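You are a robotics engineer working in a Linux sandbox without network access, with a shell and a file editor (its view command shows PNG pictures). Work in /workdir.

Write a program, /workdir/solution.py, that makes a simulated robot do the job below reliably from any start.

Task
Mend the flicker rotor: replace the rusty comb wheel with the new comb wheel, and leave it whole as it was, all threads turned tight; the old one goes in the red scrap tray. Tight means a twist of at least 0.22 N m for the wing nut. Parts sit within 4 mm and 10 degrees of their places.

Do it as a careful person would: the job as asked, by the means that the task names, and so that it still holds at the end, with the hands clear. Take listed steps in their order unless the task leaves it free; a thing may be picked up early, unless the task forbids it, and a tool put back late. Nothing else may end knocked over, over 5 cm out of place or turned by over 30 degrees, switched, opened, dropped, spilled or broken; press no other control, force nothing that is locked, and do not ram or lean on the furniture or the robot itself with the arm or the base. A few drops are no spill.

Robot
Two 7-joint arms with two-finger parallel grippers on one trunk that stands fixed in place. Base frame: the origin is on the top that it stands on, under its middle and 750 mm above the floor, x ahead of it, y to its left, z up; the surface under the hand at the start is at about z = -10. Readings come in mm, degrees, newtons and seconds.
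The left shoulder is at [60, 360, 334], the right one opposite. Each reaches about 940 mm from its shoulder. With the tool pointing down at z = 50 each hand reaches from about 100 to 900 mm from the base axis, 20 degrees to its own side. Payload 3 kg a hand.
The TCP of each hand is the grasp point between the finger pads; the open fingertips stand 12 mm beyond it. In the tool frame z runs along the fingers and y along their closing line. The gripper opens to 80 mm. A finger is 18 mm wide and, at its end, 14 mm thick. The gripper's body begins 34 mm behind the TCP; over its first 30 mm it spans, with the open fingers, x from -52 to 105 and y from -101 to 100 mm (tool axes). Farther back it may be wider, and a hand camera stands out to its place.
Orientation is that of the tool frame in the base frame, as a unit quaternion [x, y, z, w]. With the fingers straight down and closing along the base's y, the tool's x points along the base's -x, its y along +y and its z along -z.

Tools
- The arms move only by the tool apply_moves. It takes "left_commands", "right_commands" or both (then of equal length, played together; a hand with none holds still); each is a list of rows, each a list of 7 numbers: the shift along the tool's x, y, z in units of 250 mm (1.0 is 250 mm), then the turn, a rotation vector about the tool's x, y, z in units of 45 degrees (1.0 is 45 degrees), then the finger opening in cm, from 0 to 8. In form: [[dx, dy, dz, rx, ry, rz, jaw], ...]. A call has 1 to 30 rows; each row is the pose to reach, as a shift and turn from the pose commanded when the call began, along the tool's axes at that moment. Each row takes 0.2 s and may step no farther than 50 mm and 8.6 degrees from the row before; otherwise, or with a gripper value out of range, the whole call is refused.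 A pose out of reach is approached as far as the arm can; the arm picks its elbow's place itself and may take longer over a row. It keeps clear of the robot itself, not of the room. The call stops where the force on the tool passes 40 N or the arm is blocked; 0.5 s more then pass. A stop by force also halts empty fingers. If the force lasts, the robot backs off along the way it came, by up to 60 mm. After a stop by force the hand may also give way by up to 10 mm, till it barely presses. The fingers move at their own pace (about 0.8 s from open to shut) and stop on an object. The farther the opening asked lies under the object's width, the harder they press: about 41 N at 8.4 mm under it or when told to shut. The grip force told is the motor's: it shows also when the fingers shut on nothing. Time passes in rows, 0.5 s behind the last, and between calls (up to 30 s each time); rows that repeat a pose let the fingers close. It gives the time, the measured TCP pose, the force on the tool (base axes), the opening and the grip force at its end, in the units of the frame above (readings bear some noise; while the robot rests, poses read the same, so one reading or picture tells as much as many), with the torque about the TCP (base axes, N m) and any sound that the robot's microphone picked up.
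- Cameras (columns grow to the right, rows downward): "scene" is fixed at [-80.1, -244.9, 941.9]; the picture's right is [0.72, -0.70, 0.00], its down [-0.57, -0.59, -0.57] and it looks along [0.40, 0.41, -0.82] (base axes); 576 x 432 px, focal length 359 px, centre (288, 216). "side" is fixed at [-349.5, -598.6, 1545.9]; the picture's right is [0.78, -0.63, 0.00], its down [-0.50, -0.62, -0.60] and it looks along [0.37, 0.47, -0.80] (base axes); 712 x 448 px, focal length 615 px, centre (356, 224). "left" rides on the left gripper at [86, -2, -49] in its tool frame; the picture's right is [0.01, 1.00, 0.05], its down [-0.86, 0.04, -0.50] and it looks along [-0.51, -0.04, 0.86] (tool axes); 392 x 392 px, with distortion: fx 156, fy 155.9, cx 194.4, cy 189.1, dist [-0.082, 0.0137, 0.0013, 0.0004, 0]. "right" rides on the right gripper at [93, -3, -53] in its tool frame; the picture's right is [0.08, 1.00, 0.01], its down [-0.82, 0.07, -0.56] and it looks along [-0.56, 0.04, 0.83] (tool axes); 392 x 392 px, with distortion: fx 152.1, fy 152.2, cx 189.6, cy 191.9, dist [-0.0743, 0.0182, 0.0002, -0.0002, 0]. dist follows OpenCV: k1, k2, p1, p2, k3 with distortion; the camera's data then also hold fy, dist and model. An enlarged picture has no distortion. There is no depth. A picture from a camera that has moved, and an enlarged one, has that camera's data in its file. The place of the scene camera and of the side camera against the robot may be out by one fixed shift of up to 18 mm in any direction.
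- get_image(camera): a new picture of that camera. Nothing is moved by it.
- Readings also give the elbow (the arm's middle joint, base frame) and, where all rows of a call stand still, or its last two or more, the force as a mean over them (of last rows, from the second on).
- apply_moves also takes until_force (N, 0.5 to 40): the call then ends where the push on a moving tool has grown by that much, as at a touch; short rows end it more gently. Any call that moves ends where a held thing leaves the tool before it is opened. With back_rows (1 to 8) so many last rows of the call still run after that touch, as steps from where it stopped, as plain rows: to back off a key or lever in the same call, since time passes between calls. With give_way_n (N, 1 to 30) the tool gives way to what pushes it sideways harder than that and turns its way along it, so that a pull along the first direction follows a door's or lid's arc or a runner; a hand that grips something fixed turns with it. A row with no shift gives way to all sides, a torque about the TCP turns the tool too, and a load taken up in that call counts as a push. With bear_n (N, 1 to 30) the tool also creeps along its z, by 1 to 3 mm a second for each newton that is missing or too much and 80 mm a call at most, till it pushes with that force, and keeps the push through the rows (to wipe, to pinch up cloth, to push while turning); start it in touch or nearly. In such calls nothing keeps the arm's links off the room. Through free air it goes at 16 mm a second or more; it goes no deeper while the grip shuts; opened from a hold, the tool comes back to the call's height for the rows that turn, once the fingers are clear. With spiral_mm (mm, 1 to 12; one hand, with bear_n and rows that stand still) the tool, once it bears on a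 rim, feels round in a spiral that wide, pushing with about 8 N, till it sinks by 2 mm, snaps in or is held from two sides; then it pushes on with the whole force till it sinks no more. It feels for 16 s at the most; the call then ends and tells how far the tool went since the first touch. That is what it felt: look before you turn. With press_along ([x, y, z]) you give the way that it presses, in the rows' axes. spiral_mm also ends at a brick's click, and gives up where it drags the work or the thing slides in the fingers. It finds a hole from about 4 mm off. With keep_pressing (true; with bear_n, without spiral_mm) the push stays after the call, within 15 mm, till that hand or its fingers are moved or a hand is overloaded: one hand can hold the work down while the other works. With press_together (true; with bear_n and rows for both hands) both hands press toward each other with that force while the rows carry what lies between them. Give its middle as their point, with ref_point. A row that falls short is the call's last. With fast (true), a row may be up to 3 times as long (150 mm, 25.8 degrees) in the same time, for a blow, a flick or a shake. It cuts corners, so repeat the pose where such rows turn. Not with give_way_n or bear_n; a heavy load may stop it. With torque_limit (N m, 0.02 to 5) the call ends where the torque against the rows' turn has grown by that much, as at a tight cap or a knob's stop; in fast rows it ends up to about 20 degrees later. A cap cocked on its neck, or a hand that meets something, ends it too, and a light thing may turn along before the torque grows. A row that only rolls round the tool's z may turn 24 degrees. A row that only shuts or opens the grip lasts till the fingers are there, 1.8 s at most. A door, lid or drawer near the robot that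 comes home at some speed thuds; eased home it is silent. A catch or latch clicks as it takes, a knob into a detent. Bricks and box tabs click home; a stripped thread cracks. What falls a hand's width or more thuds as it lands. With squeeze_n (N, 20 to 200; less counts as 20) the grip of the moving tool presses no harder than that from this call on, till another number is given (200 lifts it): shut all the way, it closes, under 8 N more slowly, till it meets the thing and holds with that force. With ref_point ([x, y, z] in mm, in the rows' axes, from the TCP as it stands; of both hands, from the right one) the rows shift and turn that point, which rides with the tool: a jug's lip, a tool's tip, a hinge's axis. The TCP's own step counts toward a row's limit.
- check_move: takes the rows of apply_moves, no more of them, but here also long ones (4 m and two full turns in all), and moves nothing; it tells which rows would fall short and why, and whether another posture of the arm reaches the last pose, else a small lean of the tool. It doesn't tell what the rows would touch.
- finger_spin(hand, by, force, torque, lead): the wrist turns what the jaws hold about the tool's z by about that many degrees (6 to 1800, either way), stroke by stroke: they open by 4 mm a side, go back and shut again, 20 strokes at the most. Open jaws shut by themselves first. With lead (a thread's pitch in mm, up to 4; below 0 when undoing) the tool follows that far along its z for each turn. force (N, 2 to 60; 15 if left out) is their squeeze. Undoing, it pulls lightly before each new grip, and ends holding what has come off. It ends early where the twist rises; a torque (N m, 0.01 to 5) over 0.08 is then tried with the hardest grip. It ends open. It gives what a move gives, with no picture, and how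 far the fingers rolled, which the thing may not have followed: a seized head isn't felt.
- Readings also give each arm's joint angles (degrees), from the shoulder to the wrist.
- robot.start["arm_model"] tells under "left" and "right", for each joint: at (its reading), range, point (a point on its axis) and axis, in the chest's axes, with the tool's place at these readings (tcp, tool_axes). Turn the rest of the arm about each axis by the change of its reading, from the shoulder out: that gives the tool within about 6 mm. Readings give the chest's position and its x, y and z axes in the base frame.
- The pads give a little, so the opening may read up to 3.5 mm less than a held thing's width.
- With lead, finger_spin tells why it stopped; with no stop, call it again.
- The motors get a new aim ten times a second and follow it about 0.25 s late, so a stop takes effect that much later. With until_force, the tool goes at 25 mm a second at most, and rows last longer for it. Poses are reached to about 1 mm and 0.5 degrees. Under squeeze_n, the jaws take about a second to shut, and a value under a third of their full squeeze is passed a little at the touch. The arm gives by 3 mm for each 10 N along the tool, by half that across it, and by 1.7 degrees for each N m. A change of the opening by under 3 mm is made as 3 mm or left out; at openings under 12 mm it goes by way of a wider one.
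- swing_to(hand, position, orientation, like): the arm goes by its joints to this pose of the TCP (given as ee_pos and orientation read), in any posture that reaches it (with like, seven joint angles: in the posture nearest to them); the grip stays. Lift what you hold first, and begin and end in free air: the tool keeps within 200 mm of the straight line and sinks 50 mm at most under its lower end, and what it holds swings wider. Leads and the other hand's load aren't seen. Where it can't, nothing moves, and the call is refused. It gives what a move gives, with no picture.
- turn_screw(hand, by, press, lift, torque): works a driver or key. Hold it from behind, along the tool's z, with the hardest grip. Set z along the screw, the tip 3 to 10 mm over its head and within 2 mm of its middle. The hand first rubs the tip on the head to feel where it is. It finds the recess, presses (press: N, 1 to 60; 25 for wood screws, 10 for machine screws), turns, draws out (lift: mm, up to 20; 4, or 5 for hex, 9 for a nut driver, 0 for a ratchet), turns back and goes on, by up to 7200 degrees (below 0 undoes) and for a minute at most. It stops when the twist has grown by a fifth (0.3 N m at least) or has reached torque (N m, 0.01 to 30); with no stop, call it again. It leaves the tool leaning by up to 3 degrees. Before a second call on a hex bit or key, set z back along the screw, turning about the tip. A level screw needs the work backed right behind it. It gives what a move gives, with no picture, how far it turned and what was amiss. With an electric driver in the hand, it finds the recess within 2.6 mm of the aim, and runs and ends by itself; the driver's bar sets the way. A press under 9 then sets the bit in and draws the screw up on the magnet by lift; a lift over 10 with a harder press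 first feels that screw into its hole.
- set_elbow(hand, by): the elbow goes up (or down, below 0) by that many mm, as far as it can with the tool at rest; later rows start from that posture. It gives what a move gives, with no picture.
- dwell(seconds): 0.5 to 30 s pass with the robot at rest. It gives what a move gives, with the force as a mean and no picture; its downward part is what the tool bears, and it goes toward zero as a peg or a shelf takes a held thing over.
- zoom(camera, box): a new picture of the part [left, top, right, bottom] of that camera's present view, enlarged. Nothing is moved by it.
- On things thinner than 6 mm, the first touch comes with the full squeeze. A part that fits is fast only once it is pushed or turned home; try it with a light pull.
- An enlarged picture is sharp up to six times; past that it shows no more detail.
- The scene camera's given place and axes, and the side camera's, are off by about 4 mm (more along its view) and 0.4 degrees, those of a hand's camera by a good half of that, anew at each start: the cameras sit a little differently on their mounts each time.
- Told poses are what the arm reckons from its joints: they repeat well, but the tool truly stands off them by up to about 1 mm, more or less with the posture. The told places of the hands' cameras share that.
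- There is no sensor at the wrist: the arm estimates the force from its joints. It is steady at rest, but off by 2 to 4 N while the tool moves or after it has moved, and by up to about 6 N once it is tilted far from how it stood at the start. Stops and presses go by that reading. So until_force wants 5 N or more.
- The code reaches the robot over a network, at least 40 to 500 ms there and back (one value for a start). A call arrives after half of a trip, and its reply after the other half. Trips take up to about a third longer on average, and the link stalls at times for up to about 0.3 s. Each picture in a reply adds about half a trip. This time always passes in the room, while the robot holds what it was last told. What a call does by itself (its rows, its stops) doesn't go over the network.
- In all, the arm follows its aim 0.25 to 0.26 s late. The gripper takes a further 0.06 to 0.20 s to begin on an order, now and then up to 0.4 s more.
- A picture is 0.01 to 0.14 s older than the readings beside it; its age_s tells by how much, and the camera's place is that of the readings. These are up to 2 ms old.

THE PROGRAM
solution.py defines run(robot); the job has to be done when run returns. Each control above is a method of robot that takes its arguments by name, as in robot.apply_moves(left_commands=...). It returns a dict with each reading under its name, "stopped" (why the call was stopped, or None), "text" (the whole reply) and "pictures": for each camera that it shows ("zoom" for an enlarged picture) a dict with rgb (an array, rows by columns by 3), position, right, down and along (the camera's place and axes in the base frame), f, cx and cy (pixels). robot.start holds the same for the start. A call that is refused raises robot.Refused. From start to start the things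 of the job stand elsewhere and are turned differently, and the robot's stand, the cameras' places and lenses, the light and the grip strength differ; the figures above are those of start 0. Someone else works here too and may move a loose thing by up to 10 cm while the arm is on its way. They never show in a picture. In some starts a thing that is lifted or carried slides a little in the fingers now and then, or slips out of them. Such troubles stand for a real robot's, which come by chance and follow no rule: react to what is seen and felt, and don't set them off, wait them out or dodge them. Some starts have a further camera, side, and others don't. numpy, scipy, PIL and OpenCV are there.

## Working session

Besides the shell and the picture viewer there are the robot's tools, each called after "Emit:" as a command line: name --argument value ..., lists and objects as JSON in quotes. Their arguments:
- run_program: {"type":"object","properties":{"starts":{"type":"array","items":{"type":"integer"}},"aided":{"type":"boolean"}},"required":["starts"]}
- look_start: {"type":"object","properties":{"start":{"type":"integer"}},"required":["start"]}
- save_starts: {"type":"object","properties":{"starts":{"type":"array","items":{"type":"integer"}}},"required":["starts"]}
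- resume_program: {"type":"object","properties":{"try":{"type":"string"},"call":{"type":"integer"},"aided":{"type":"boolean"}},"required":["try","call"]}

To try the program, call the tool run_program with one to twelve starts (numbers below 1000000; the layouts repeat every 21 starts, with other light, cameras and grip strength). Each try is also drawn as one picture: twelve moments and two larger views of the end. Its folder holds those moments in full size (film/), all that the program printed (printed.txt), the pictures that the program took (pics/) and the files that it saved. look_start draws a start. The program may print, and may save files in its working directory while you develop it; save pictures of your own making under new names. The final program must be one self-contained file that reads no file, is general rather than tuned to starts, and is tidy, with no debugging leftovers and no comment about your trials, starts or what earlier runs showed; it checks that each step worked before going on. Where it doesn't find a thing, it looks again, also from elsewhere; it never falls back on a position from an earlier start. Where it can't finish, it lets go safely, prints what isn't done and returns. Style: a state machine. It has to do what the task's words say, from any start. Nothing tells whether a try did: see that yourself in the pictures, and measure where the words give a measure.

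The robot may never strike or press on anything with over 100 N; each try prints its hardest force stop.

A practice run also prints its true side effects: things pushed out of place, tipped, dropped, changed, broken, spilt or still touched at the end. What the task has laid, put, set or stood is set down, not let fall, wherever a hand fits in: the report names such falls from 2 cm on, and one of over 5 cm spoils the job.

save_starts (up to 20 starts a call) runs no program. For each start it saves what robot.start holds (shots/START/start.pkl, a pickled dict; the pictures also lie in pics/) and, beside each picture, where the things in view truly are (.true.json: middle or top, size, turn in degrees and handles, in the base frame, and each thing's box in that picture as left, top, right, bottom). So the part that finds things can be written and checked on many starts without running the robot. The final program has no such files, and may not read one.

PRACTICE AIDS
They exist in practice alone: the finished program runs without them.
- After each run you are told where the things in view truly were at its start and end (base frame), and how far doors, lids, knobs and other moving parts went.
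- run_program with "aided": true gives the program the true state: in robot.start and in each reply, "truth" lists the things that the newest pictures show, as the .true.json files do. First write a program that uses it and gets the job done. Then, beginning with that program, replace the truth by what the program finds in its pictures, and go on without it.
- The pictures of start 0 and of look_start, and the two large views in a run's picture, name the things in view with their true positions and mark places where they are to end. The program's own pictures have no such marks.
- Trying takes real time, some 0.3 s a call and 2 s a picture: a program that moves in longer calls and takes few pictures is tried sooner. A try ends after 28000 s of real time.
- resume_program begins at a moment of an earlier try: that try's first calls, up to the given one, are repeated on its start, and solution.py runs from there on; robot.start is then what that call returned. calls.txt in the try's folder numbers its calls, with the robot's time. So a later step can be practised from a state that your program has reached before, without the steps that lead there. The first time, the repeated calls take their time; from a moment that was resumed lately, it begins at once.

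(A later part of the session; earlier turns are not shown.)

```bash
cd /workdir && sed -n 420,900p solution.py
```

```text
    return Pose(np.array(place, float), turn('z', yaw), scale)


def variants(pose, turns=(0,), sizes=(1,)):
    """The pose turned about its own axis and resized in all these ways."""
    return [Pose(pose.pos, pose.rot @ turn('z', angle), pose.scale * size) for angle in turns for size in sizes]


def best_of(views, shape, poses):
    return max(poses, key=lambda pose: sum(view.score(shape, pose) for view in views))


def sightings(views, shape, guesses, radius, count=3, slack=(9, 9, 0.3, 0, 0, 9, 0)):
    """Where the shape may stand near the guesses, as (score, pose), the best first."""
    found = []
    for view in views:
        for pose in view.search(shape, guesses, radius, count):
            pose = fit([view], shape, pose, slack, reaches=(5, 4, 3, 2))
            found.append((view.score(shape, pose), pose))
    return sorted(found, key=lambda item: -item[0])


def crown_sightings(views, pose, turns, radius):
    return sightings(views, CROWN, variants(pose, turns, (0.95, 1, 1.05)), radius, 2, (9, 9, 0, 0, 0, 9, 3))


def calibrate(views, crown, mount):
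    """Fits the rotor's crown and the camera's mount together. Gives the crown and the views that show it."""
    shown, matches = [], []
    for view in views:
        for score, pose in crown_sightings([view], crown, (0,), 16)[:1]:
            if score > FAINT:
                shown.append(view)
                matches.append(view.match(CROWN, pose, 2))
    if len(shown) < 4:
        raise Trouble('the rotor shows too poorly')
    slack = [9, 9, 9, 0, 0, 5, 4]
    crown = fit(shown, CROWN, crown, slack, mount, (80, 30, 10, 5), matches)
    return fit(shown, CROWN, crown, slack, mount), shown


def with_bore(view, wheel):
    """The wheel's pose, turned by whole tines so that its axes lie along its square bore."""
    return best_of([view], BORE, variants(wheel, (0, 30, 60)))


def on_axis(view, pose, seat):
    """The pose slid along the line of sight to where it comes nearest to the shaft's axis."""
    ray = pose.pos - view.eye
    return replace(pose, pos=view.eye + ray * ((seat.pos - view.eye)[:2] @ ray[:2]) / (ray[:2] @ ray[:2]))


def in_fingers(view, kind, expected):
    """The score and pose of a held part, which may have slid or swung about the fingers' closing line."""
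    turns = {WHEEL: range(-12, 13, 3), NUT: range(-42, 43, 7)}.get(kind, (0,))
    score, pose = max(sightings([view], kind.shape, variants(expected, turns), 5, 1, (3, 3, 1, 0, 0, 9, 0)),
                      key=lambda item: item[0], default=(0.0, expected))
    starts = [pose]
    if score < 0.55:
        for angle in range(-40, 41, 8):
            swing = twist(view.tool.rot[:, 1] * angle)
            pivot = view.tool.apply([0, 0, 6])
            for sunk in (0, 4, 8):
                guess = Pose(pivot + swing @ (expected.pos - pivot) - sunk * UP, swing @ expected.rot, expected.scale)
                starts += view.search(kind.shape, variants(guess, turns), 10, 1)
    starts = sorted(starts, key=lambda start: -view.score(kind.shape, start))[:6]
    swung = best_of([view], kind.shape, [fit([view], kind.shape, start, (5, 5, 5, 8, 8, 8, 0), reaches=(8, 6, 5, 4, 3, 2, 2))
                                         for start in starts])
    gain = view.score(kind.shape, swung) - score
    return (score + gain, swung) if gain > 0.03 else (score, pose)


def resting(view, kind, spot, scale, radius, count):
    """Where a part may rest on the level of a spot, on any of its faces; as (score, pose), the best first."""
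    view, found = view.brass_only() if kind is SPACER else view, []
    for tilt, roll in kind.rests:
        pose = Pose(spot, turn('x', tilt) @ turn('z', roll), scale)
        foot = spot + (spot[2] - kind.lowest(pose)) * UP
        yaws = np.arange(0, 360 if tilt else kind.period or 1, 3 if kind is WHEEL else 12)
        guesses = [Pose(foot, turn('z', yaw) @ pose.rot, scale) for yaw in yaws]
        found += sightings([view], kind.shape, guesses, radius, count, (9, 9, 0.3, tilt / 30, tilt / 30, 9, 0))
    return sorted(found, key=lambda item: -item[0])


def triangulate(views, kind, pose):
    """The pose that suits all views, for a part that may lie higher or more tilted than the first view suggests."""
    shape, ray = kind.shape, views[0].eye - pose.pos
    tilts = [np.zeros(3), *circle(14, 0, 6)[:, :3], *circle(28, 0, 12)[:, :3]]
    starts = [Pose(pose.pos + ray * rise / ray[2], twist(tilt) @ pose.rot, pose.scale)
              for rise in range(0, 40, 3) for tilt in tilts]

    def nearness(start):
        return sum(view.match(shape, start, 6)[3].sum() for view in views)

    starts = [pose, *sorted(starts, key=nearness)[-14:]]
    starts += [other for view in views[1:] for _, other in resting(view, kind, kind.spot(pose), pose.scale, 15, 1)]
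    return best_of(views, shape, [fit(views, shape, start, (9, 9, 9, 9, 9, 9, 0), reaches=(12, 9, 7, 5, 4, 3, 2, 2))
                                  for start in starts])


def redness(views, wheel, above):
    """How red a wheel's tines look where the wheels above it leave them open."""
    points = wheel.apply(all_round(polyline([[19, 0, TINE_H], [31, 0, TINE_H]], 3), 12)[:, :3])
    values = []
    for view in views:
        open_to_eye = (points - wheel.pos)[:, :2] @ (view.eye - wheel.pos)[:2] > 0
        for cover in above:
            ray = view.eye - points
            x, y, _ = cover.local(points + ray * (cover.pos[2] - wheel.pos[2]) / ray[:, 2:]).T
            beside_tine = np.hypot(x, y) * np.abs(wrap(np.arctan2(y, x), np.pi / 6)) > TINE_HALF + 1
            open_to_eye &= (np.hypot(x, y) > TINE_R + 1) | beside_tine & (np.hypot(x, y) > DISC_R)
        tints = view.tints(points)[open_to_eye]
        values += list(tints[:, 0] - tints[:, 1] / 2)
    return float(np.nanmedian(values))


def behind(view, points, pose, kind):
    """Which of the points a part may hide from the camera."""
    rims = np.vstack([circle(kind.radius + 5, z, 16)[:, :3] for z in (0, kind.height)])
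    sides = ConvexHull(view.project(pose.apply(rims))).equations
    return (view.project(points) @ sides[:, :2].T + sides[:, 2] < 0).all(-1)


class Plan:
    """The work area seen from above: a grid of cells on one level."""
    CELL = 4.0
    X, Y = np.mgrid[-40:800:CELL, -700:720:CELL]

    @classmethod
    def cells(cls, z):
        return np.dstack([cls.X, cls.Y, np.full(cls.X.shape, z)])

    @classmethod
    def within(cls, place, radius):
        return np.hypot(cls.X - place[0], cls.Y - place[1]) < radius

    @classmethod
    def grown(cls, mask, by):
        return cls.distance_to(mask) <= by

    @classmethod
    def distance_to(cls, mask):
        return cls.CELL * np.minimum(cv2.distanceTransform((~mask).astype(np.uint8), cv2.DIST_L2, 5), 1000)

    @classmethod
    def wide(cls, mask, radius):
        """Those parts of a mask in which a circle of this radius has room."""
        return cls.grown(~cls.grown(~mask, radius), radius)

    @classmethod
    def read(cls, layer, points):
        index = np.rint((points[..., :2] - [cls.X[0, 0], cls.Y[0, 0]]) / cls.CELL).astype(int)
        index = np.clip(index, 0, np.array(layer.shape) - 1)
        return layer[index[..., 0], index[..., 1]]


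@dataclass(frozen=True)
class Tray:
    pose: Pose
    half: float

    RIM, FLOOR = 32.0, 4.0

    def holds(self, place, margin=0.0):
        return bool(np.abs(self.pose.local(place)[:2]).max() < self.half - margin)

    def rim(self):
        inset = self.half - 4
        return self.pose.apply(all_round(polyline([[inset, -inset, self.RIM], [inset, inset, self.RIM]], 9), 4)[:, :3])


class Table:
    """The table top: its height and colour, where it is bare, and how high the big things on it stand."""

    def __init__(self, views, z, rotor):
        self.z = z
        tints = np.array([view.tints(Plan.cells(z)) for view in views])
        self.tint = np.nanmedian(tints[:, (Plan.X > 150) & (Plan.X < 480) & (np.abs(Plan.Y) < 400)], (0, 1))
        red, blue, light = np.moveaxis(tints - self.tint, -1, 0)
        bare = ((np.hypot(red, blue) < 0.13) & (light > -0.6) & (light < 0.35)).any(0)
        tray = Plan.grown(Plan.wide((red > 0.35).any(0) & ~bare, 12), 10)
        covered = ~bare & ~tray & ~np.isnan(light).all(0) & (Plan.X > 250) & ~Plan.within(rotor, BASE_R + 5)
        self.bare, self.taken = bare, Plan.wide(~bare & ~tray, 6)

        labels, count = ndimage.label(covered & ((light > 0.2) & (blue - red > 0.1)).any(0))
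        leaflet = np.zeros(labels.shape, np.uint8)
        if count:
            biggest = np.argwhere(labels == np.bincount(labels.ravel())[1:].argmax() + 1)
            cv2.fillConvexPoly(leaflet, cv2.convexHull(biggest[:, ::-1].astype(np.int32)), 1)
        leaflet = leaflet.astype(bool) & ~Plan.wide(bare, 16)
        slope = np.minimum(300, 2.2 * Plan.CELL * np.cumsum(leaflet, 0)) * leaflet
        walls = Plan.grown(Plan.wide(covered & ~leaflet, 56), 30)
        self.heights = z + np.maximum(ndimage.maximum_filter(slope, (5, 17)), 240 * walls)

    def is_bare(self, view, spot, radius, held, kind):
        """Whether nothing lies round a spot, as far as it shows past a held part."""
        cells = Plan.cells(self.z)[Plan.within(spot, radius)]
        tints = view.tints(cells)[~behind(view, cells, held, kind)]
        if np.isnan(tints).all():
            return True
        usual = np.nanmedian(tints, 0)
        red, blue, light = (tints - usual).T
        odd = (np.hypot(red, blue) > 0.18) | (np.abs(light) > 0.6)
        return odd.sum() < 10 and usual[0] < self.tint[0] + 0.3

    def find_tray(self, views, half=None, held=None):
        """The square that covers the red best, and how much of it was seen to be red. Looks past a held wheel."""
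        cells, votes = Plan.cells(self.z + Tray.RIM - 2), []
        for view in views:
            red = view.tints(cells)[..., 0]
            if held:
                red[behind(view, cells, held, WHEEL)] = np.nan
            votes.append(np.sign(red - np.nanmedian(red[self.bare]) - 0.22))
        vote = np.nan_to_num(np.fmin.reduce(votes)).astype(np.float32)
        best = (0.0, None)
        for size in [half] if half else np.arange(64, 100, 3):
            x, y = np.mgrid[-36:37, -36:37] * Plan.CELL
            for yaw in range(0, 90, 3):
                u, v = np.tensordot(turn('z', -yaw)[:2, :2], [x, y], 1)
                stamp = np.clip((size - np.maximum(abs(u), abs(v))) / Plan.CELL + 0.5, 0, 1)
                _, merit, _, (j, i) = cv2.minMaxLoc(cv2.filter2D(vote, -1, stamp, borderType=cv2.BORDER_CONSTANT))
                if merit > best[0]:
                    best = (merit, Tray(upright(at_height(cells[i, j], self.z), yaw, 1.0), size))
        merit, tray = best
        return tray, merit * (Plan.CELL / (2 * tray.half)) ** 2 if tray else 0.0


# ---------------------------------------------------------------- moving

ROWS = 21   # in one call


@dataclass(frozen=True)
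class Stance:
    """A pose of the tool: pointing down, turned about the vertical by yaw and about its closing line by lean."""
    pos: np.ndarray
    yaw: float
    lean: float = 0.0

    @property
    def pose(self):
        return Pose(self.pos, turn('z', self.yaw) @ turn('y', 180 + self.lean))

    def raised(self, by):
        return replace(self, pos=self.pos + by * UP)

    def at_height(self, z):
        return replace(self, pos=at_height(self.pos, z))

    def off(self, other):
        """The distance and the angle to another stance."""
        return np.linalg.norm(other.pos - self.pos), np.hypot(other.yaw - self.yaw, other.lean - self.lean)

    def toward(self, goal, share):
        return Stance(self.pos + (goal.pos - self.pos) * share, self.yaw + (goal.yaw - self.yaw) * share,
                      self.lean + (goal.lean - self.lean) * share)

    def steps_to(self, goal, shift, angle):
        """Stances on the straight way to the goal, no farther apart than this shift and angle."""
        count = max(1, int(np.ceil(max(np.divide(self.off(goal), (shift, angle))))))
        return [self.toward(goal, (k + 1) / count) for k in range(count)]


class Arm:
    """The right arm with its gripper and camera."""

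    def __init__(self, robot):
        self.robot, self.reply = robot, robot.start
        model = robot.start['arm_model']['right']
        self.shoulder = np.add(robot.start['chest position'], model['point'][1])
        self.wrist_range = model['range'][6]
        self.jaw = OPEN
        self.lag = np.zeros(3)      # how far the tool is thought to stand off its commanded place
        self.mount = np.zeros(6)    # the correction of the camera's told place
        self.lens = None            # the last plain view, by which enlarged ones are aimed
        self.missed = []            # stances that the arm has fallen short of

    def read(self, name):
        return np.array(self.reply['right_' + name], float)

    @property
    def width(self):
        return float(self.read('width'))

    @property
    def tool(self):
        return Pose(self.read('ee_pos'), Rotation.from_quat(self.read('orientation')).as_matrix())

    @property
    def stance(self):
        """The measured stance; the wrist's angle tells in which full turn its yaw lies."""
        tool = self.tool
        rough = bearing(tool.pos - self.shoulder) - self.read('joint angles')[6]
        return Stance(tool.pos, rough + wrap(bearing(tool.rot[:, 1]) - 90 - rough), bearing([-tool.rot[2, 2], tool.rot[2, 0]]))

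    @property
    def twist(self):
        """The torque that resists a turn to the right."""
        return float(self.read('ft_torque')[2])

    def wrist(self, stance):
        """About where the middle of the wrist lies at a stance."""
        tool = stance.pose
        inward = tool.local(self.shoulder)[:2]
        return tool.apply([*(inward * 88 / np.linalg.norm(inward)), -210])

    def is_cramped(self, stance):
        """Whether the elbow would be folded to its end or the wrist bent backward, or the arm has missed such a stance."""
        away = apart(stance.pos, self.shoulder)
        bent_back = away < 560 and away - apart(stance.pose.apply([0, 0, -100]), self.shoulder) > 42
        return (bent_back or apart(self.wrist(stance), self.shoulder) < 215
                or any(max(stance.off(other)) < 35 for other in self.missed))

    def yaw_range(self, place):
        """The yaws that the wrist can take over a place."""
        ahead = bearing(place - self.shoulder)
        return ahead - self.wrist_range[1] + 12, ahead - self.wrist_range[0] - 12

    def _rows(self, stances):
        tool, rows, last = self.tool, [], np.zeros(3)
        for stance in stances:
            short = Rotation.from_matrix(tool.rot.T @ stance.pose.rot).as_rotvec(degrees=True)
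            other_way_round = short * (1 - 360 / max(np.linalg.norm(short), 1))
            last = min(short, other_way_round, key=lambda vector: np.linalg.norm(vector - last))
            rows.append([*map(float, tool.local(stance.pos + self.lag) / 250), *map(float, last / 45), self.jaw / 10])
        return rows

    def play(self, rows, **options):
        """Plays rows, and tells whether they ran to their end."""
        self.reply = self.robot.apply_moves(right_commands=rows, **options)
        self.lag = np.zeros(3)
        if self.jaw == SHUT and self.width < EMPTY_BELOW:
            raise Trouble('the fingers are empty')
        return not self.reply['stopped']

    def reaches(self, way):
        """Whether the arm can follow these stances, one after the other."""
        for shift in 50, 80, 130, 250:
            stances = [step for a, b in zip([self.stance, *way], way) for step in a.steps_to(b, shift, shift / 3)]
            if len(stances) <= 30:
                break
        return 'every row is in reach' in self.robot.check_move(right_commands=self._rows(stances[:30]))['text']

    def advance(self, goal, shift=40.0, **options):
        """Goes straight toward the goal, and tells whether it got there without a stop. If it falls short, it comes back."""
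        while True:
            start = self.stance
            steps = start.steps_to(goal, shift, 8)
            end = steps[:ROWS][-1]
            if not self.play(self._rows(steps[:ROWS]), **options):
                return False
            if max(self.stance.off(end)) > 8:
                self.missed.append(goal)
                self.play(self._rows(self.stance.steps_to(start, shift, 8)[:ROWS]), **options)
                raise Trouble('the arm fell short')
            self.lag = 0.7 * np.clip(self.stance.pos - end.pos, -0.7, 0.7)
            if len(steps) <= ROWS:
                return True

    def go(self, goal, shift=40.0):
        if not self.advance(goal, shift):
            raise Trouble('the arm was stopped on its way')

    def unwind(self):
        """Lifts an arm whose upper arm has rolled far round, and takes it back to its usual posture if there is a way."""
        lifted = self.stance.at_height(400)
        if abs(self.read('joint angles')[2]) > 70 and self.reaches([lifted]):
            self.go(lifted)
            with suppress(self.robot.Refused):
                self.reply = swing(self.robot, 'right', Stance(self.shoulder + [400, 0, 70], 0), [0, -10, 0, 110, 0, 80, 0])

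    def feel(self, goal, shift=2.0, force=6.0):
        """Creeps toward the goal, and tells whether it touched something."""
        return not self.advance(goal, shift, until_force=force)

    def land(self, goal, beyond=0.0):
        """Feels its way down to the goal or so far beyond, at the last very slowly. Tells whether it touched something."""
        return self.feel(goal.raised(5), 3) or self.feel(goal.raised(-beyond), 1)

    def bear(self, stances):
        """Goes through the stances while bearing down lightly."""
        self.play(self._rows(stances), bear_n=5, press_along=(-UP @ self.tool.rot).tolist())

    def wriggle(self, width):
        """Bears down lightly and feels round in a spiral until what it holds sinks."""
        self.play([[0, 0, 0, 0, 0, 0, SHUT]] * 4, bear_n=7, spiral_mm=width, press_along=(-UP @ self.tool.rot).tolist())

    def screw(self, by, step=22.5, **options):
        """Rolls the upright tool along the thread, to the left if above 0. Tells whether nothing stopped it."""
        shares = np.linspace(0, 1, int(np.ceil(abs(by) / step)) + 1)[1:].tolist()
        return self.play([[0, 0, -by * t * PITCH / 360 / 250, 0, 0, -by * t / 45, self.jaw / 10] for t in shares], **options)

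    def set_jaw(self, jaw):
        self.jaw = float(min(jaw, OPEN))
        self.play([[0, 0, 0, 0, 0, 0, self.jaw / 10]])

    def look(self, place=None, radius=None):
        """A view of all that the camera sees, or an enlarged one of a ball round a place."""
        if place is None:
            reply = self.robot.get_image(camera='right')
            self.lens = View(reply['pictures']['right'], self.tool, self.width, self.mount)
            return self.lens
        same_spot = self.lens.tool.apply(self.tool.local(place))
        ray = same_spot - self.lens.eye
        across = np.linalg.svd(ray[None])[2][1:]
        pixels = self.lens.project(same_spot + circle(radius, 0, 12)[:, :2] @ across)
        half = np.clip(np.ptp(pixels, axis=0).mean() / 2, 30, self.lens.size.min() / 2)
        middle = np.clip(self.lens.project(same_spot), half, self.lens.size - half)
        reply = self.robot.zoom(camera='right', box=[int(v) for v in (*(middle - half), *(middle + half))])
        return View(reply['pictures']['zoom'], self.tool, self.width, self.mount)


def swing(robot, hand, stance, posture):
    return robot.swing_to(hand=hand, position=stance.pos.tolist(), like=posture,
                          orientation=Rotation.from_matrix(stance.pose.rot).as_quat().tolist())


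def park_left_arm(robot):
    """Draws the left hand up and in, and swings it out to its own side, where it leaves the most room."""
    start = robot.dwell(seconds=0.5)
    tool = Pose(np.array(start['left_ee_pos']), Rotation.from_quat(start['left_orientation']).as_matrix())
    axis = at_height(robot.start['arm_model']['left']['point'][0], 560)
    drawn_in = tool.local(axis + turn('z', bearing(tool.pos - axis)) @ [380, 0, 0]) / 250
    robot.apply_moves(left_commands=[[*map(float, drawn_in * k / 15), 0, 0, 0, OPEN / 10] for k in range(1, 16)])
    aside = Stance(axis + [0, 470, 0], 90)
    if apart(swing(robot, 'left', aside, [-90, -10, 0, 100, 0, 90, 0])['left_ee_pos'], aside.pos) > 300:
        raise Trouble('the left arm does not get out of the way')


# ---------------------------------------------------------------- what stands where

def lattice(x, y, z, gap):
    axes = [np.linspace(a, b, int(np.ceil(abs(b - a) / gap)) + 1) for a, b in (x, y, z)]
    return np.stack(np.meshgrid(*axes), -1).reshape(-1, 3)


HAND = np.vstack([
    lattice((-20, 20), (-15, 15), (-34, -34), 5), lattice((-20, 20), (-102, 102), (-34, -34), 10),
    *(lattice((side * x, side * x), (-102, 102), (z, z), 8)
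      for x, z in ((22, -44), (24, -56), (27, -75), (31, -100)) for side in (-1, 1)),
    lattice((-52, -30), (-18, 18), (-80, -42), 10), lattice((76, 108), (-20, 20), (-80, -46), 12),
    *(circle(46, z, 24)[:, :3] for z in range(-110, -300, -45))])
CROSSINGS = (340, -30), (210, 10)    # places where the hand can turn freely
ARM_BERTHS = ((60, 360), 330), ((60, -360), 370)    # the arms' feet, and how far from them parts are best laid
BACK = 610.0                         # how far ahead the room over the table is taken to be free
WRIST = np.vstack([circle(60, 0, 16), circle(45, -42, 12), circle(15, -60, 4)])[:, :3]


class Hold(Enum):
    PROPER = auto()     # by the waist, fit for the shaft
    RIGHTING = auto()   # across a toppled part, to stand it up
    ANYHOW = auto()     # just to get it out of a tight spot
    RAKING = auto()     # likewise, with the wide open hand so far aside that one finger rakes it in


@dataclass(eq=False)
class Part:
    name: str
    kind: Kind
    pose: Pose      # where it was last seen or left
    seat: Pose      # its place on the shaft
    hold: Hold = Hold.PROPER

    @property
    def toppled(self):
        return self.pose.tilt > TOPPLED

    @property
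    def gripped_pose(self):
        """The pose that the grip goes by: a toppled part counts as standing, unless it is to be righted."""
        if not self.toppled or self.hold is Hold.RIGHTING:
            return self.pose
        belly = self.pose.apply([0, 0, self.kind.belly / 2])
        return upright(at_height(belly, self.kind.lowest(self.pose) - self.kind.tip - 1.5), 0, self.pose.scale)

    @property
    def width(self):
        """Its width between the fingers."""
        by_wings = self.kind is NUT and self.hold is not Hold.PROPER
        return 2 * self.seat.scale * (self.kind.radius if by_wings else self.kind.waist)
```

```bash
cd /workdir && sed -n 900,1330p solution.py
```

```text
    @property
    def jaw(self):
        """The opening at which the fingers pass it."""
        return OPEN if self.hold is Hold.RAKING else self.width + 18


class Bench:
    """The rotor, the loose parts and the tray, and the room that they leave."""

    def __init__(self, crown, table):
        self.crown, self.table, self.tray = crown, table, None
        self.stud_top = crown.apply([0, 0, STUD_TOP])
        self.shaft_yaw = None
        self.stack, self.loose = [], []
        z = -2 * (HUB_H + SPACER_H)
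        for name, kind in (('bottom wheel', WHEEL), ('lower spacer', SPACER), ('middle wheel', WHEEL),
                           ('upper spacer', SPACER), ('top wheel', WHEEL), ('end disc', DISC), ('wing nut', NUT)):
            seat = replace(crown, pos=crown.apply([0, 0, z]))
            self.stack.append(Part(name, kind, seat, seat))
            z += kind.height

    def ground(self, place):
        """The point under a place on the table or on the tray's floor."""
        return at_height(place, self.table.z + Tray.FLOOR * self.tray.holds(place))

    def ledges(self):
        """Where things may come to rest on the rotor, as spot and radius: its top tines and its shoulder."""
        tines = [(part.seat.apply([0, 0, TINE_H]), TINE_R) for part in self.stack if part.kind is WHEEL]
        return [*tines[-1:], (self.crown.apply([0, 0, SHOULDER]), 10)]

    def posts(self, but=None):
        """Upright cylinders that enclose the things, as rows of x, y, top and radius.

        The rotor's low base is left out along with a part, since the fingers feel their way down to that.
        """
        size = self.crown.scale
        rows = [(*self.stud_top, STUD_R * size), (*self.crown.apply([0, 0, SHOULDER]), SHAFT_R * size)]
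        if not but:
            rows.append((*at_height(self.crown.pos, self.table.z + BASE_H), BASE_R))
        for part in self.stack + self.loose:
            if part is not but:
                top = part.pose.pos + (part.kind.radius if part.toppled else part.kind.height) * size * UP
                rows.append((*top, part.kind.waist * size))
                rows.append((*(part.pose.pos + 2 * UP if part.kind is WHEEL else top), part.kind.radius * size))
        if self.tray:
            rows += [(*point, 6) for point in self.tray.rim()]
        return np.array(rows)

    def headroom(self, points, margin, but=None):
        """How high each point is over the table, and over the things within the margin round it."""
        x, y, top, radius = self.posts(but).T
        over = np.hypot(points[:, :1] - x, points[:, 1:2] - y) < radius + margin
        ground = np.max([Plan.read(self.table.heights, points + shift) for shift in circle(margin, 0, 5)[:, :3]], 0)
        return points[:, 2] - np.maximum(ground, np.where(over, top, -np.inf).max(1))

    def parking_spots(self, part):
        """Bare places for a part, the roomy ones near the rotor first."""
        taken = self.table.taken | (self.table.heights > self.table.z + 1)
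        for x, y, _, radius in self.posts():
            taken |= Plan.within((x, y), radius)
        if self.tray:
            taken |= Plan.within(self.tray.pose.pos, self.tray.half)
        room = Plan.distance_to(taken) - part.kind.radius
        merit = np.minimum(room, 120 if part.toppled else 75)
        merit -= 0.15 * np.hypot(Plan.X - self.crown.pos[0], Plan.Y - self.crown.pos[1])
        for (x, y), berth in ARM_BERTHS:
            merit -= np.maximum(0, berth - np.hypot(Plan.X - x, Plan.Y - y))
        merit -= 0.5 * np.maximum(0, 240 - Plan.X) + 0.5 * np.maximum(0, Plan.Y - 280)
        merit[(room < 20) | (Plan.X < 150) | (Plan.X > BACK - 110) | (np.abs(Plan.Y) > 480)] = -np.inf
        for _ in range(8):
            if merit.max() > -np.inf:
                spot = Plan.cells(self.table.z)[np.unravel_index(merit.argmax(), merit.shape)]
                merit[Plan.within(spot, 60)] = -np.inf
                yield spot


class Pilot:
    """Picks stances that are clear and in reach, and takes the hand and its load there."""

    def __init__(self, arm, bench):
        self.arm, self.bench = arm, bench
        self.held = None    # the part in the fingers
        self.grasp = None   # its pose in the tool's axes
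        self.came_from = arm.stance

    def hand(self, stance, jaw):
        """Points that outline the fingers, the hand and the wrist at a stance."""
        finger = np.vstack([lattice((-9, 9), (jaw / 2, jaw / 2 + 14), (0, 12), 7),
                            lattice((-10, 10), (jaw / 2 + 12, jaw / 2 + 26), (-18, -18), 7)])
        return np.vstack([stance.pose.apply(np.vstack([HAND, finger, finger * [1, -1, 1]])), self.arm.wrist(stance) + WRIST])

    def headroom(self, stance, jaw, but=None):
        return self.bench.headroom(self.hand(stance, jaw), 2, but).min()

    def _leg(self, start, end):
        """Both stances at the least height at which hand and load pass well over all things between them."""
        height = max(start.pos[2], end.pos[2])
        for stance in start.steps_to(end, 20, 10):
            points = self.hand(stance, max(self.arm.width, self.arm.jaw))
            if self.held:
                rings = [circle(radius, 0, 16)[:, :3] for radius in np.arange(self.held.kind.radius, 0, -16)]
                points = np.vstack([points, stance.pose.carry(self.grasp).apply(np.vstack(rings))])
            height = max(height, stance.pos[2] + 10 - self.bench.headroom(points, 15).min())
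        return [start.at_height(height), end.at_height(height)]

    def _keeps_near(self, way):
        """Whether the wrist never leans out behind the work, where a wall may stand."""
        steps = [way[0], *(step for a, b in zip(way, way[1:]) for step in a.steps_to(b, 100, 20))]
        out = [self.hand(step, OPEN)[:, 0].max() - max(BACK, step.pos[0] + 125) for step in steps]
        return max(out) < max(0, out[0] + 1)

    def way_to(self, goal, then=()):
        """A low and short way to the goal: straight, by a crossing, or first back the way the hand came; or None."""
        here = self.arm.stance
        routes = [[here, goal]]
        for start, crossing in ([here], CROSSINGS[0]), ([here], CROSSINGS[1]), ([here, self.came_from], CROSSINGS[0]):
            routes.append([*start, *(replace(end, pos=at_height(crossing, end.pos[2])) for end in (start[-1], goal)), goal])
        ways = [[here, *(stance for a, b in zip(route, route[1:]) for stance in self._leg(a, b)), goal] for route in routes]
        for way in sorted(ways, key=lambda way: np.abs(np.diff([s.pos * [1, 1, 2] for s in way], axis=0)).sum()):
            if self._keeps_near(way) and self.arm.reaches([*way[1:], *then]):
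                return way

    def travel(self, goal):
        way = self.way_to(goal)
        if not way:
            raise Trouble('no way leads there')
        if apart(self.arm.stance.pos, goal.pos) > 60:
            self.came_from = self.arm.stance
        for stance in way:
            if max(self.arm.stance.off(stance)) > 3:
                self.arm.go(stance)

    def hover(self, stance):
        """The stance from which the hand comes down to this one, over the stud or over whatever lies loose."""
        on_shaft = apart(stance.pos, self.bench.stud_top) < 55
        return stance.at_height(max(stance.pos[2] + 15, self.bench.stud_top[2] + 36 if on_shaft else self.bench.table.z + 66))

    def choose(self, stances, jaw, but=None, drop=0.0, above=0.0):
        """The handiest of the stances that is clear, if raised by `drop` at most, and in reach; or None.

        The hand is to come down to it from `above` higher than it hovers.
        """
        rated, here = [], self.arm.stance
        for stance in stances:
            low, high = self.arm.yaw_range(stance.pos)
            if not low < stance.yaw < high or self.arm.is_cramped(self.hover(stance)):
                continue
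            lack = max(0.0, -self.headroom(stance, jaw, but))
            if lack <= drop:
                crowded = (self.bench.headroom(self.hand(stance, jaw), 20, but) < 10).sum()
                awkward = abs(stance.yaw - (low + high) / 2) + abs(stance.yaw - here.yaw) / 2
                rated.append((crowded + 5 * lack + awkward / 10, stance.raised(lack), stance))
        for _, lowest, stance in sorted(rated, key=lambda item: item[0]):
            if self.way_to(self.hover(stance).raised(above), [lowest]):
                return stance

    def view_of(self, place, radius, distance, yaws=YAWS, leans=(15, 35, -10)):
        """Takes the camera to this distance from a place, and gives an enlarged view of it; or None."""
        aim = np.array([90, 0, -51]) + turn('y', -8 if self.held else -22)[:, 2] * distance
        for lean in leans:
            stances = [Stance(place - Stance(place, yaw, lean).pose.rot @ aim, yaw, lean) for yaw in yaws]
            stance = self.choose(stances, OPEN)
            if stance:
                self.travel(stance)
                return self.arm.look(place, radius)


def gripping(kind, pose, yaw, lean):
    """The stance that grips a part by its waist, leaning so against its axis. A leaning hand stays back off the shaft."""
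    cos, sin = np.cos(np.radians(lean)), np.sin(np.radians(lean))
    slant = bearing((turn('z', -yaw) @ pose.rot[:, 2])[::-2])
    offset = turn('z', yaw) @ turn('y', slant) @ [5 * sin, 0, kind.tip + 12 * cos + 9 * abs(sin)]
    return Stance(pose.pos + offset, yaw, lean + slant)


def grips(part, lean):
    """The stances that take a part in its hold.

    A toppled part is taken with the fingers right down on the ground; to be righted, so that the hand can lean toward its foot.
    """
    kind, pose = part.kind, part.gripped_pose
    if part.hold is Hold.RIGHTING:
        belly = at_height(pose.apply([0, 0, kind.belly]), kind.lowest(pose) + 10.5)
        return [Stance(belly, pose.yaw + angle) for angle in (-270, 90, 450)]
    yaws, both_ways = YAWS, np.arange(-180, 361, 180)
    if part.hold is Hold.PROPER and kind is NUT:
        yaws = pose.yaw + both_ways
    elif part.hold is Hold.PROPER and pose.tilt > 8:
        yaws = bearing(pose.rot[:, 2]) + both_ways
    stances = [gripping(kind, pose, yaw, lean) for yaw in yaws]
    if part.hold is Hold.RAKING:
        aside = (OPEN - part.width) / 2 - 4
        return [replace(stance, pos=stance.pose.apply([0, y, 0])) for stance in stances for y in (-aside, aside)]
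    return stances


def setting(grasp, place, yaw):
    """The stance at this yaw in which a part with this grasp stands at the place, as upright as the hand can hold it."""
    lean = bearing([-grasp.rot[2, 2], grasp.rot[0, 2]])
    stance = Stance(place, yaw, np.clip(lean, -30, 52))
    return replace(stance, pos=place - stance.pose.rot @ grasp.pos).raised(abs(lean - stance.lean) / 6)


# ---------------------------------------------------------------- the job

SURVEY_PLACES = [(370, -250), (370, -20), (370, 210), (300, 100), (330, -130)]
ROTOR_VIEWS = [(20, 0, 80, 0), (110, 0, 80, 0), (200, 0, 80, 0), (75, 35, 80, 30),
               (70, -20, 75, -20), (70, 0, 90, -110)]       # yaw, lean, height over the top seat, shift ahead
LEANS = (0, -15, 20, 36, 48)
ALL_LEANS = (*LEANS, -22, -28)
SLIDE = 12.0            # how far a part may slide down to its place where the hand has no room to follow it
NUT_JAW = 56.0          # clears the nut's wings
SNUG = 0.45             # the twist from which the nut is turned by small steps
TIGHT = 0.75            # the 0.22 N m asked for, the drag on the disc, and what the reading may be off
CLEAR_HEIGHT = 330.0
TRIES = 8               # for one step with one part
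MOST_STEPS = 400


class State(Enum):
    MAKE_ROOM = auto()
    SURVEY = auto()
    MEASURE = auto()
    DECIDE = auto()
    UNSCREW = auto()
    TAKE_OFF = auto()
    PARK = auto()
    SCRAP = auto()
    SEARCH = auto()
    PICK_UP = auto()
    PUT_ON = auto()
    TIGHTEN = auto()
    INSPECT = auto()
    RECOVER = auto()
    GIVE_UP = auto()
    DONE = auto()


class Mend:
    """The state machine. Each state is the method of its name, which returns the next state."""

    def __init__(self, robot):
        self.robot, self.arm = robot, Arm(robot)
        self.failures = Trouble, robot.Refused, ValueError, IndexError    # the last two: a picture with nothing to fit
        self.state = State.MAKE_ROOM
        self.bench = self.pilot = None
        self.overviews, self.crown = [], None
        self.rusty = self.nut = None
        self.rust = None        # the redness that parts the rusty wheel from the good ones
        self.goal = []          # the stack as it is to be
        self.part = None        # the part being dealt with
        self.scrapped = self.tight = False
        self.troubles, self.regrips, self.last_trouble = Counter(), Counter(), None

    def run(self):
        steps = 0
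        while self.state is not State.DONE:
            steps += 1
            if steps > MOST_STEPS:
                self.state = State.GIVE_UP
            try:
                self.state = getattr(self, self.state.name.lower())()
            except self.failures as trouble:
                self.state = self.setback(trouble, State.RECOVER)

    def setback(self, trouble, remedy):
        """Counts a trouble. Gives the state that remedies it, unless it has come too often."""
        self.last_trouble = trouble
        self.troubles[self.state, self.part] += 1
        return remedy if self.troubles[self.state, self.part] < TRIES else State.GIVE_UP

    # ------------------------------------------------------------ states

    def make_room(self):
        """Lifts the right hand and puts the left arm aside."""
        self.arm.go(self.arm.stance.at_height(max(360, self.arm.stance.pos[2])))
        park_left_arm(self.robot)
        return State.SURVEY

    def survey(self):
        """Looks over the table from above and finds the rotor."""
        arm, found = self.arm, []
        self.overviews = []
        for k, (x, y) in enumerate(SURVEY_PLACES):
            arm.go(Stance(np.array([x, y, 340.0]), 0, 30))
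            self.overviews.append(arm.look())
            view = arm.look(np.array([x - 70, y, 0]), 250)
            found += crown_sightings([view], upright([x - 70, y, TOP_SEAT - 5], 0, 1), range(0, 30, 5), 300)
            score, self.crown = max(found, key=lambda item: item[0], default=(0, None))
            if k >= 2 and score > CLEAR:
                return State.MEASURE
        raise Trouble('the rotor is not to be seen')

    def measure(self):
        """Views the rotor from all round, which tells its place and size, the camera's mount and the rusty seat."""
        arm = self.arm
        arm.go(Stance(at_height(self.crown.pos, 340), 20))
        arm.go(Stance(self.crown.pos + 180 * UP, 20))
        views = [arm.look(self.crown.pos + 10 * UP, 70)]
        score, crown = crown_sightings(views, replace(self.crown, scale=1), range(0, 30, 3), 35)[0]
        if score < CLEAR:
            raise Trouble('the rotor is not where it seemed to be')
        rough = Bench(crown, Table(self.overviews, crown.pos[2] - TOP_SEAT, crown.pos))
        pilot = Pilot(arm, rough)
        for yaw, lean, height, ahead in ROTOR_VIEWS:
            stance = Stance(crown.pos + turn('z', yaw) @ [ahead, 0, height], yaw, lean)
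            if pilot.headroom(stance, OPEN) > 15 and pilot.way_to(stance):
                pilot.travel(stance)
                views.append(arm.look(crown.pos + 10 * UP, 62))
        crown, views = calibrate(views, crown, arm.mount)
        for view in self.overviews:
            view.set_mount(arm.mount)

        bench = Bench(crown, Table(self.overviews, crown.pos[2] - TOP_SEAT * crown.scale, crown.pos))
        bench.tray, share = bench.table.find_tray(self.overviews)
        if share < 0.6:
            raise Trouble('the scrap tray is not to be seen')
        wheels = [part for part in bench.stack if part.kind is WHEEL]
        reds = [redness(views, part.seat, [p.seat for p in wheels[k + 1:]]) for k, part in enumerate(wheels)]
        if not max(reds) > np.median(reds) + 0.1:
            raise Trouble('no wheel looks rusty')
        self.rusty, self.nut = wheels[int(np.argmax(reds))], bench.stack[-1]
        self.rusty.name, self.rust = 'rusty wheel', (max(reds) + np.median(reds)) / 2
        guess = replace(crown, pos=at_height(crown.pos, bench.table.z))
        seen = [pose for score, pose in sightings(self.overviews, WHEEL.shape, variants(guess, range(0, 30, 6)), 500, 2)
                if score > CLEAR and apart(pose.pos, crown.pos) > BASE_R]
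        self.part = Part('new wheel', WHEEL, best_of(self.overviews, WHEEL.shape, seen or [guess]), self.rusty.seat)
        bench.loose.append(self.part)
        self.goal = [self.part if part is self.rusty else part for part in bench.stack]
        self.bench, self.pilot = bench, Pilot(arm, bench)
        return State.DECIDE if seen else State.SEARCH

    def decide(self):
        """Picks the next step from where the parts are."""
        stack, held = self.bench.stack, self.pilot.held
        if held:
            self.part = held
            if held is self.rusty:
                return State.SCRAP
            return State.PUT_ON if held.hold is Hold.PROPER and held is self.next_on() else State.PARK
        self.arm.unwind()
        strays = [part for part in self.bench.loose if part is not self.rusty and part.pose.pos[2] > self.bench.table.z + 2]
        if strays:
            self.part = strays[0]
            return State.PICK_UP
        if self.rusty in stack:
            self.part = stack[-1]
            return State.UNSCREW if self.part is self.nut else State.TAKE_OFF
        if stack != self.goal or not self.scrapped:
            self.part = self.next_on() if self.scrapped else self.rusty
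            return State.PICK_UP
        return State.INSPECT if self.tight else State.TIGHTEN

    def unscrew(self):
        """Undoes the nut by half turns, until a light pull lifts it."""
        arm, (start, end) = self.arm, self.stroke_ends()
        grip = self.reach_for_nut(start + 45)
        for _ in range(24):
            self.shut_on(self.nut)
            if not arm.screw(end - grip.yaw):
                raise Trouble('the nut does not turn')
            grip = Stance(grip.pos + (end - grip.yaw) * PITCH / 360 * UP, end)
            if not arm.feel(grip.raised(8), shift=1, force=7):
                self.take(self.nut, upright(grip.pos - (12 + NUT.tip - 8) * UP, end, self.nut.seat.scale))
                self.draw_off()
                return State.DECIDE
            grip = self.swing_back(grip, start)
        raise Trouble('the nut does not come off')

    def take_off(self):
        """Draws the topmost part off the shaft, with the hand leaning where the stud is in its way."""
        part, pilot = self.part, self.pilot
        if part is self.rusty:
            self.look_for_tray()
        stance, _ = self.grip_for(part, {Hold.PROPER: (36, 48, 0) if part is self.rusty else (0, 36, 48)})
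        pilot.travel(pilot.hover(stance).raised(15))
        view = self.arm.look(part.seat.pos + 8 * UP, 58)
        if not self.is_seated(part, view):
            raise Trouble(f'the {part.name} is not on its seat')
        if part.kind is WHEEL and self.bench.shaft_yaw is None:
            self.bench.shaft_yaw = with_bore(view, part.seat).yaw
        self.reach_down(stance)
        self.shut_on(part)
        self.take(part, part.seat)
        self.draw_off()
        return State.DECIDE

    def park(self):
        """Sets the held part down on a bare spot of the table. One that could not be righted is laid another way round."""
        part, pilot, table = self.part, self.pilot, self.bench.table
        yaws = YAWS
        if part.toppled and part.hold is not Hold.RIGHTING:
            yaws = [yaw for yaw in YAWS if 50 < abs(yaw - self.arm.stance.yaw) < 130]
        for spot in self.bench.parking_spots(part):
            stance = pilot.choose([setting(pilot.grasp, spot, yaw) for yaw in yaws], part.jaw, drop=5, above=90)
            if not stance:
                continue
            pilot.travel(pilot.hover(stance).raised(90))
            if table.is_bare(self.arm.look(), spot, part.kind.radius + 12, self.held_pose(), part.kind):
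                pilot.travel(pilot.hover(stance))
                if self.set_down(stance, 9):
                    return State.DECIDE if self.sight(part) else self.setback(f'the {part.name} does not stand', State.SEARCH)
            table.taken |= Plan.within(spot, part.kind.radius + 12)
        raise Trouble(f'there is no room for the {part.name}')

    def scrap(self):
        """Sets the rusty wheel down in the middle of the tray."""
        pilot, bench = self.pilot, self.bench
        for _ in range(3):
            spot = bench.tray.pose.pos + Tray.FLOOR * UP
            stance = pilot.choose([setting(pilot.grasp, spot, yaw) for yaw in YAWS], self.rusty.jaw, drop=SLIDE, above=20)
            if not stance:
                self.regrips[self.rusty] += 1
                return self.setback('the tray is out of reach with this grip', State.PARK)
            pilot.travel(pilot.hover(stance).raised(20))
            tray, share = bench.table.find_tray([self.arm.look()], bench.tray.half, self.held_pose())
            if share > 0.08 and apart(tray.pose.pos, spot) < 12 and self.set_down(stance, 9):
                self.scrapped = self.sight(self.rusty)
                return State.DECIDE if self.scrapped else self.setback('the rusty wheel is not in the tray', State.SEARCH)
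            self.look_for_tray()
        raise Trouble('the rusty wheel does not go into the tray')

    def search(self):
        """Looks for a loose part: round its last place from two sides, and then all over the table."""
        part, z = self.part, self.bench.table.z
        near = at_height(part.pose.pos, z)
        far = sorted((np.array([x, y, z]) for x in (180, 400) for y in range(-440, 441, 220)), key=lambda p: apart(p, near))
        self.arm.jaw = OPEN
        for place, yaws in [(near, YAWS[:12]), (near, YAWS[14:]), *((place, YAWS) for place in far)]:
            view = self.pilot.view_of(place, 160, 290, yaws)
```

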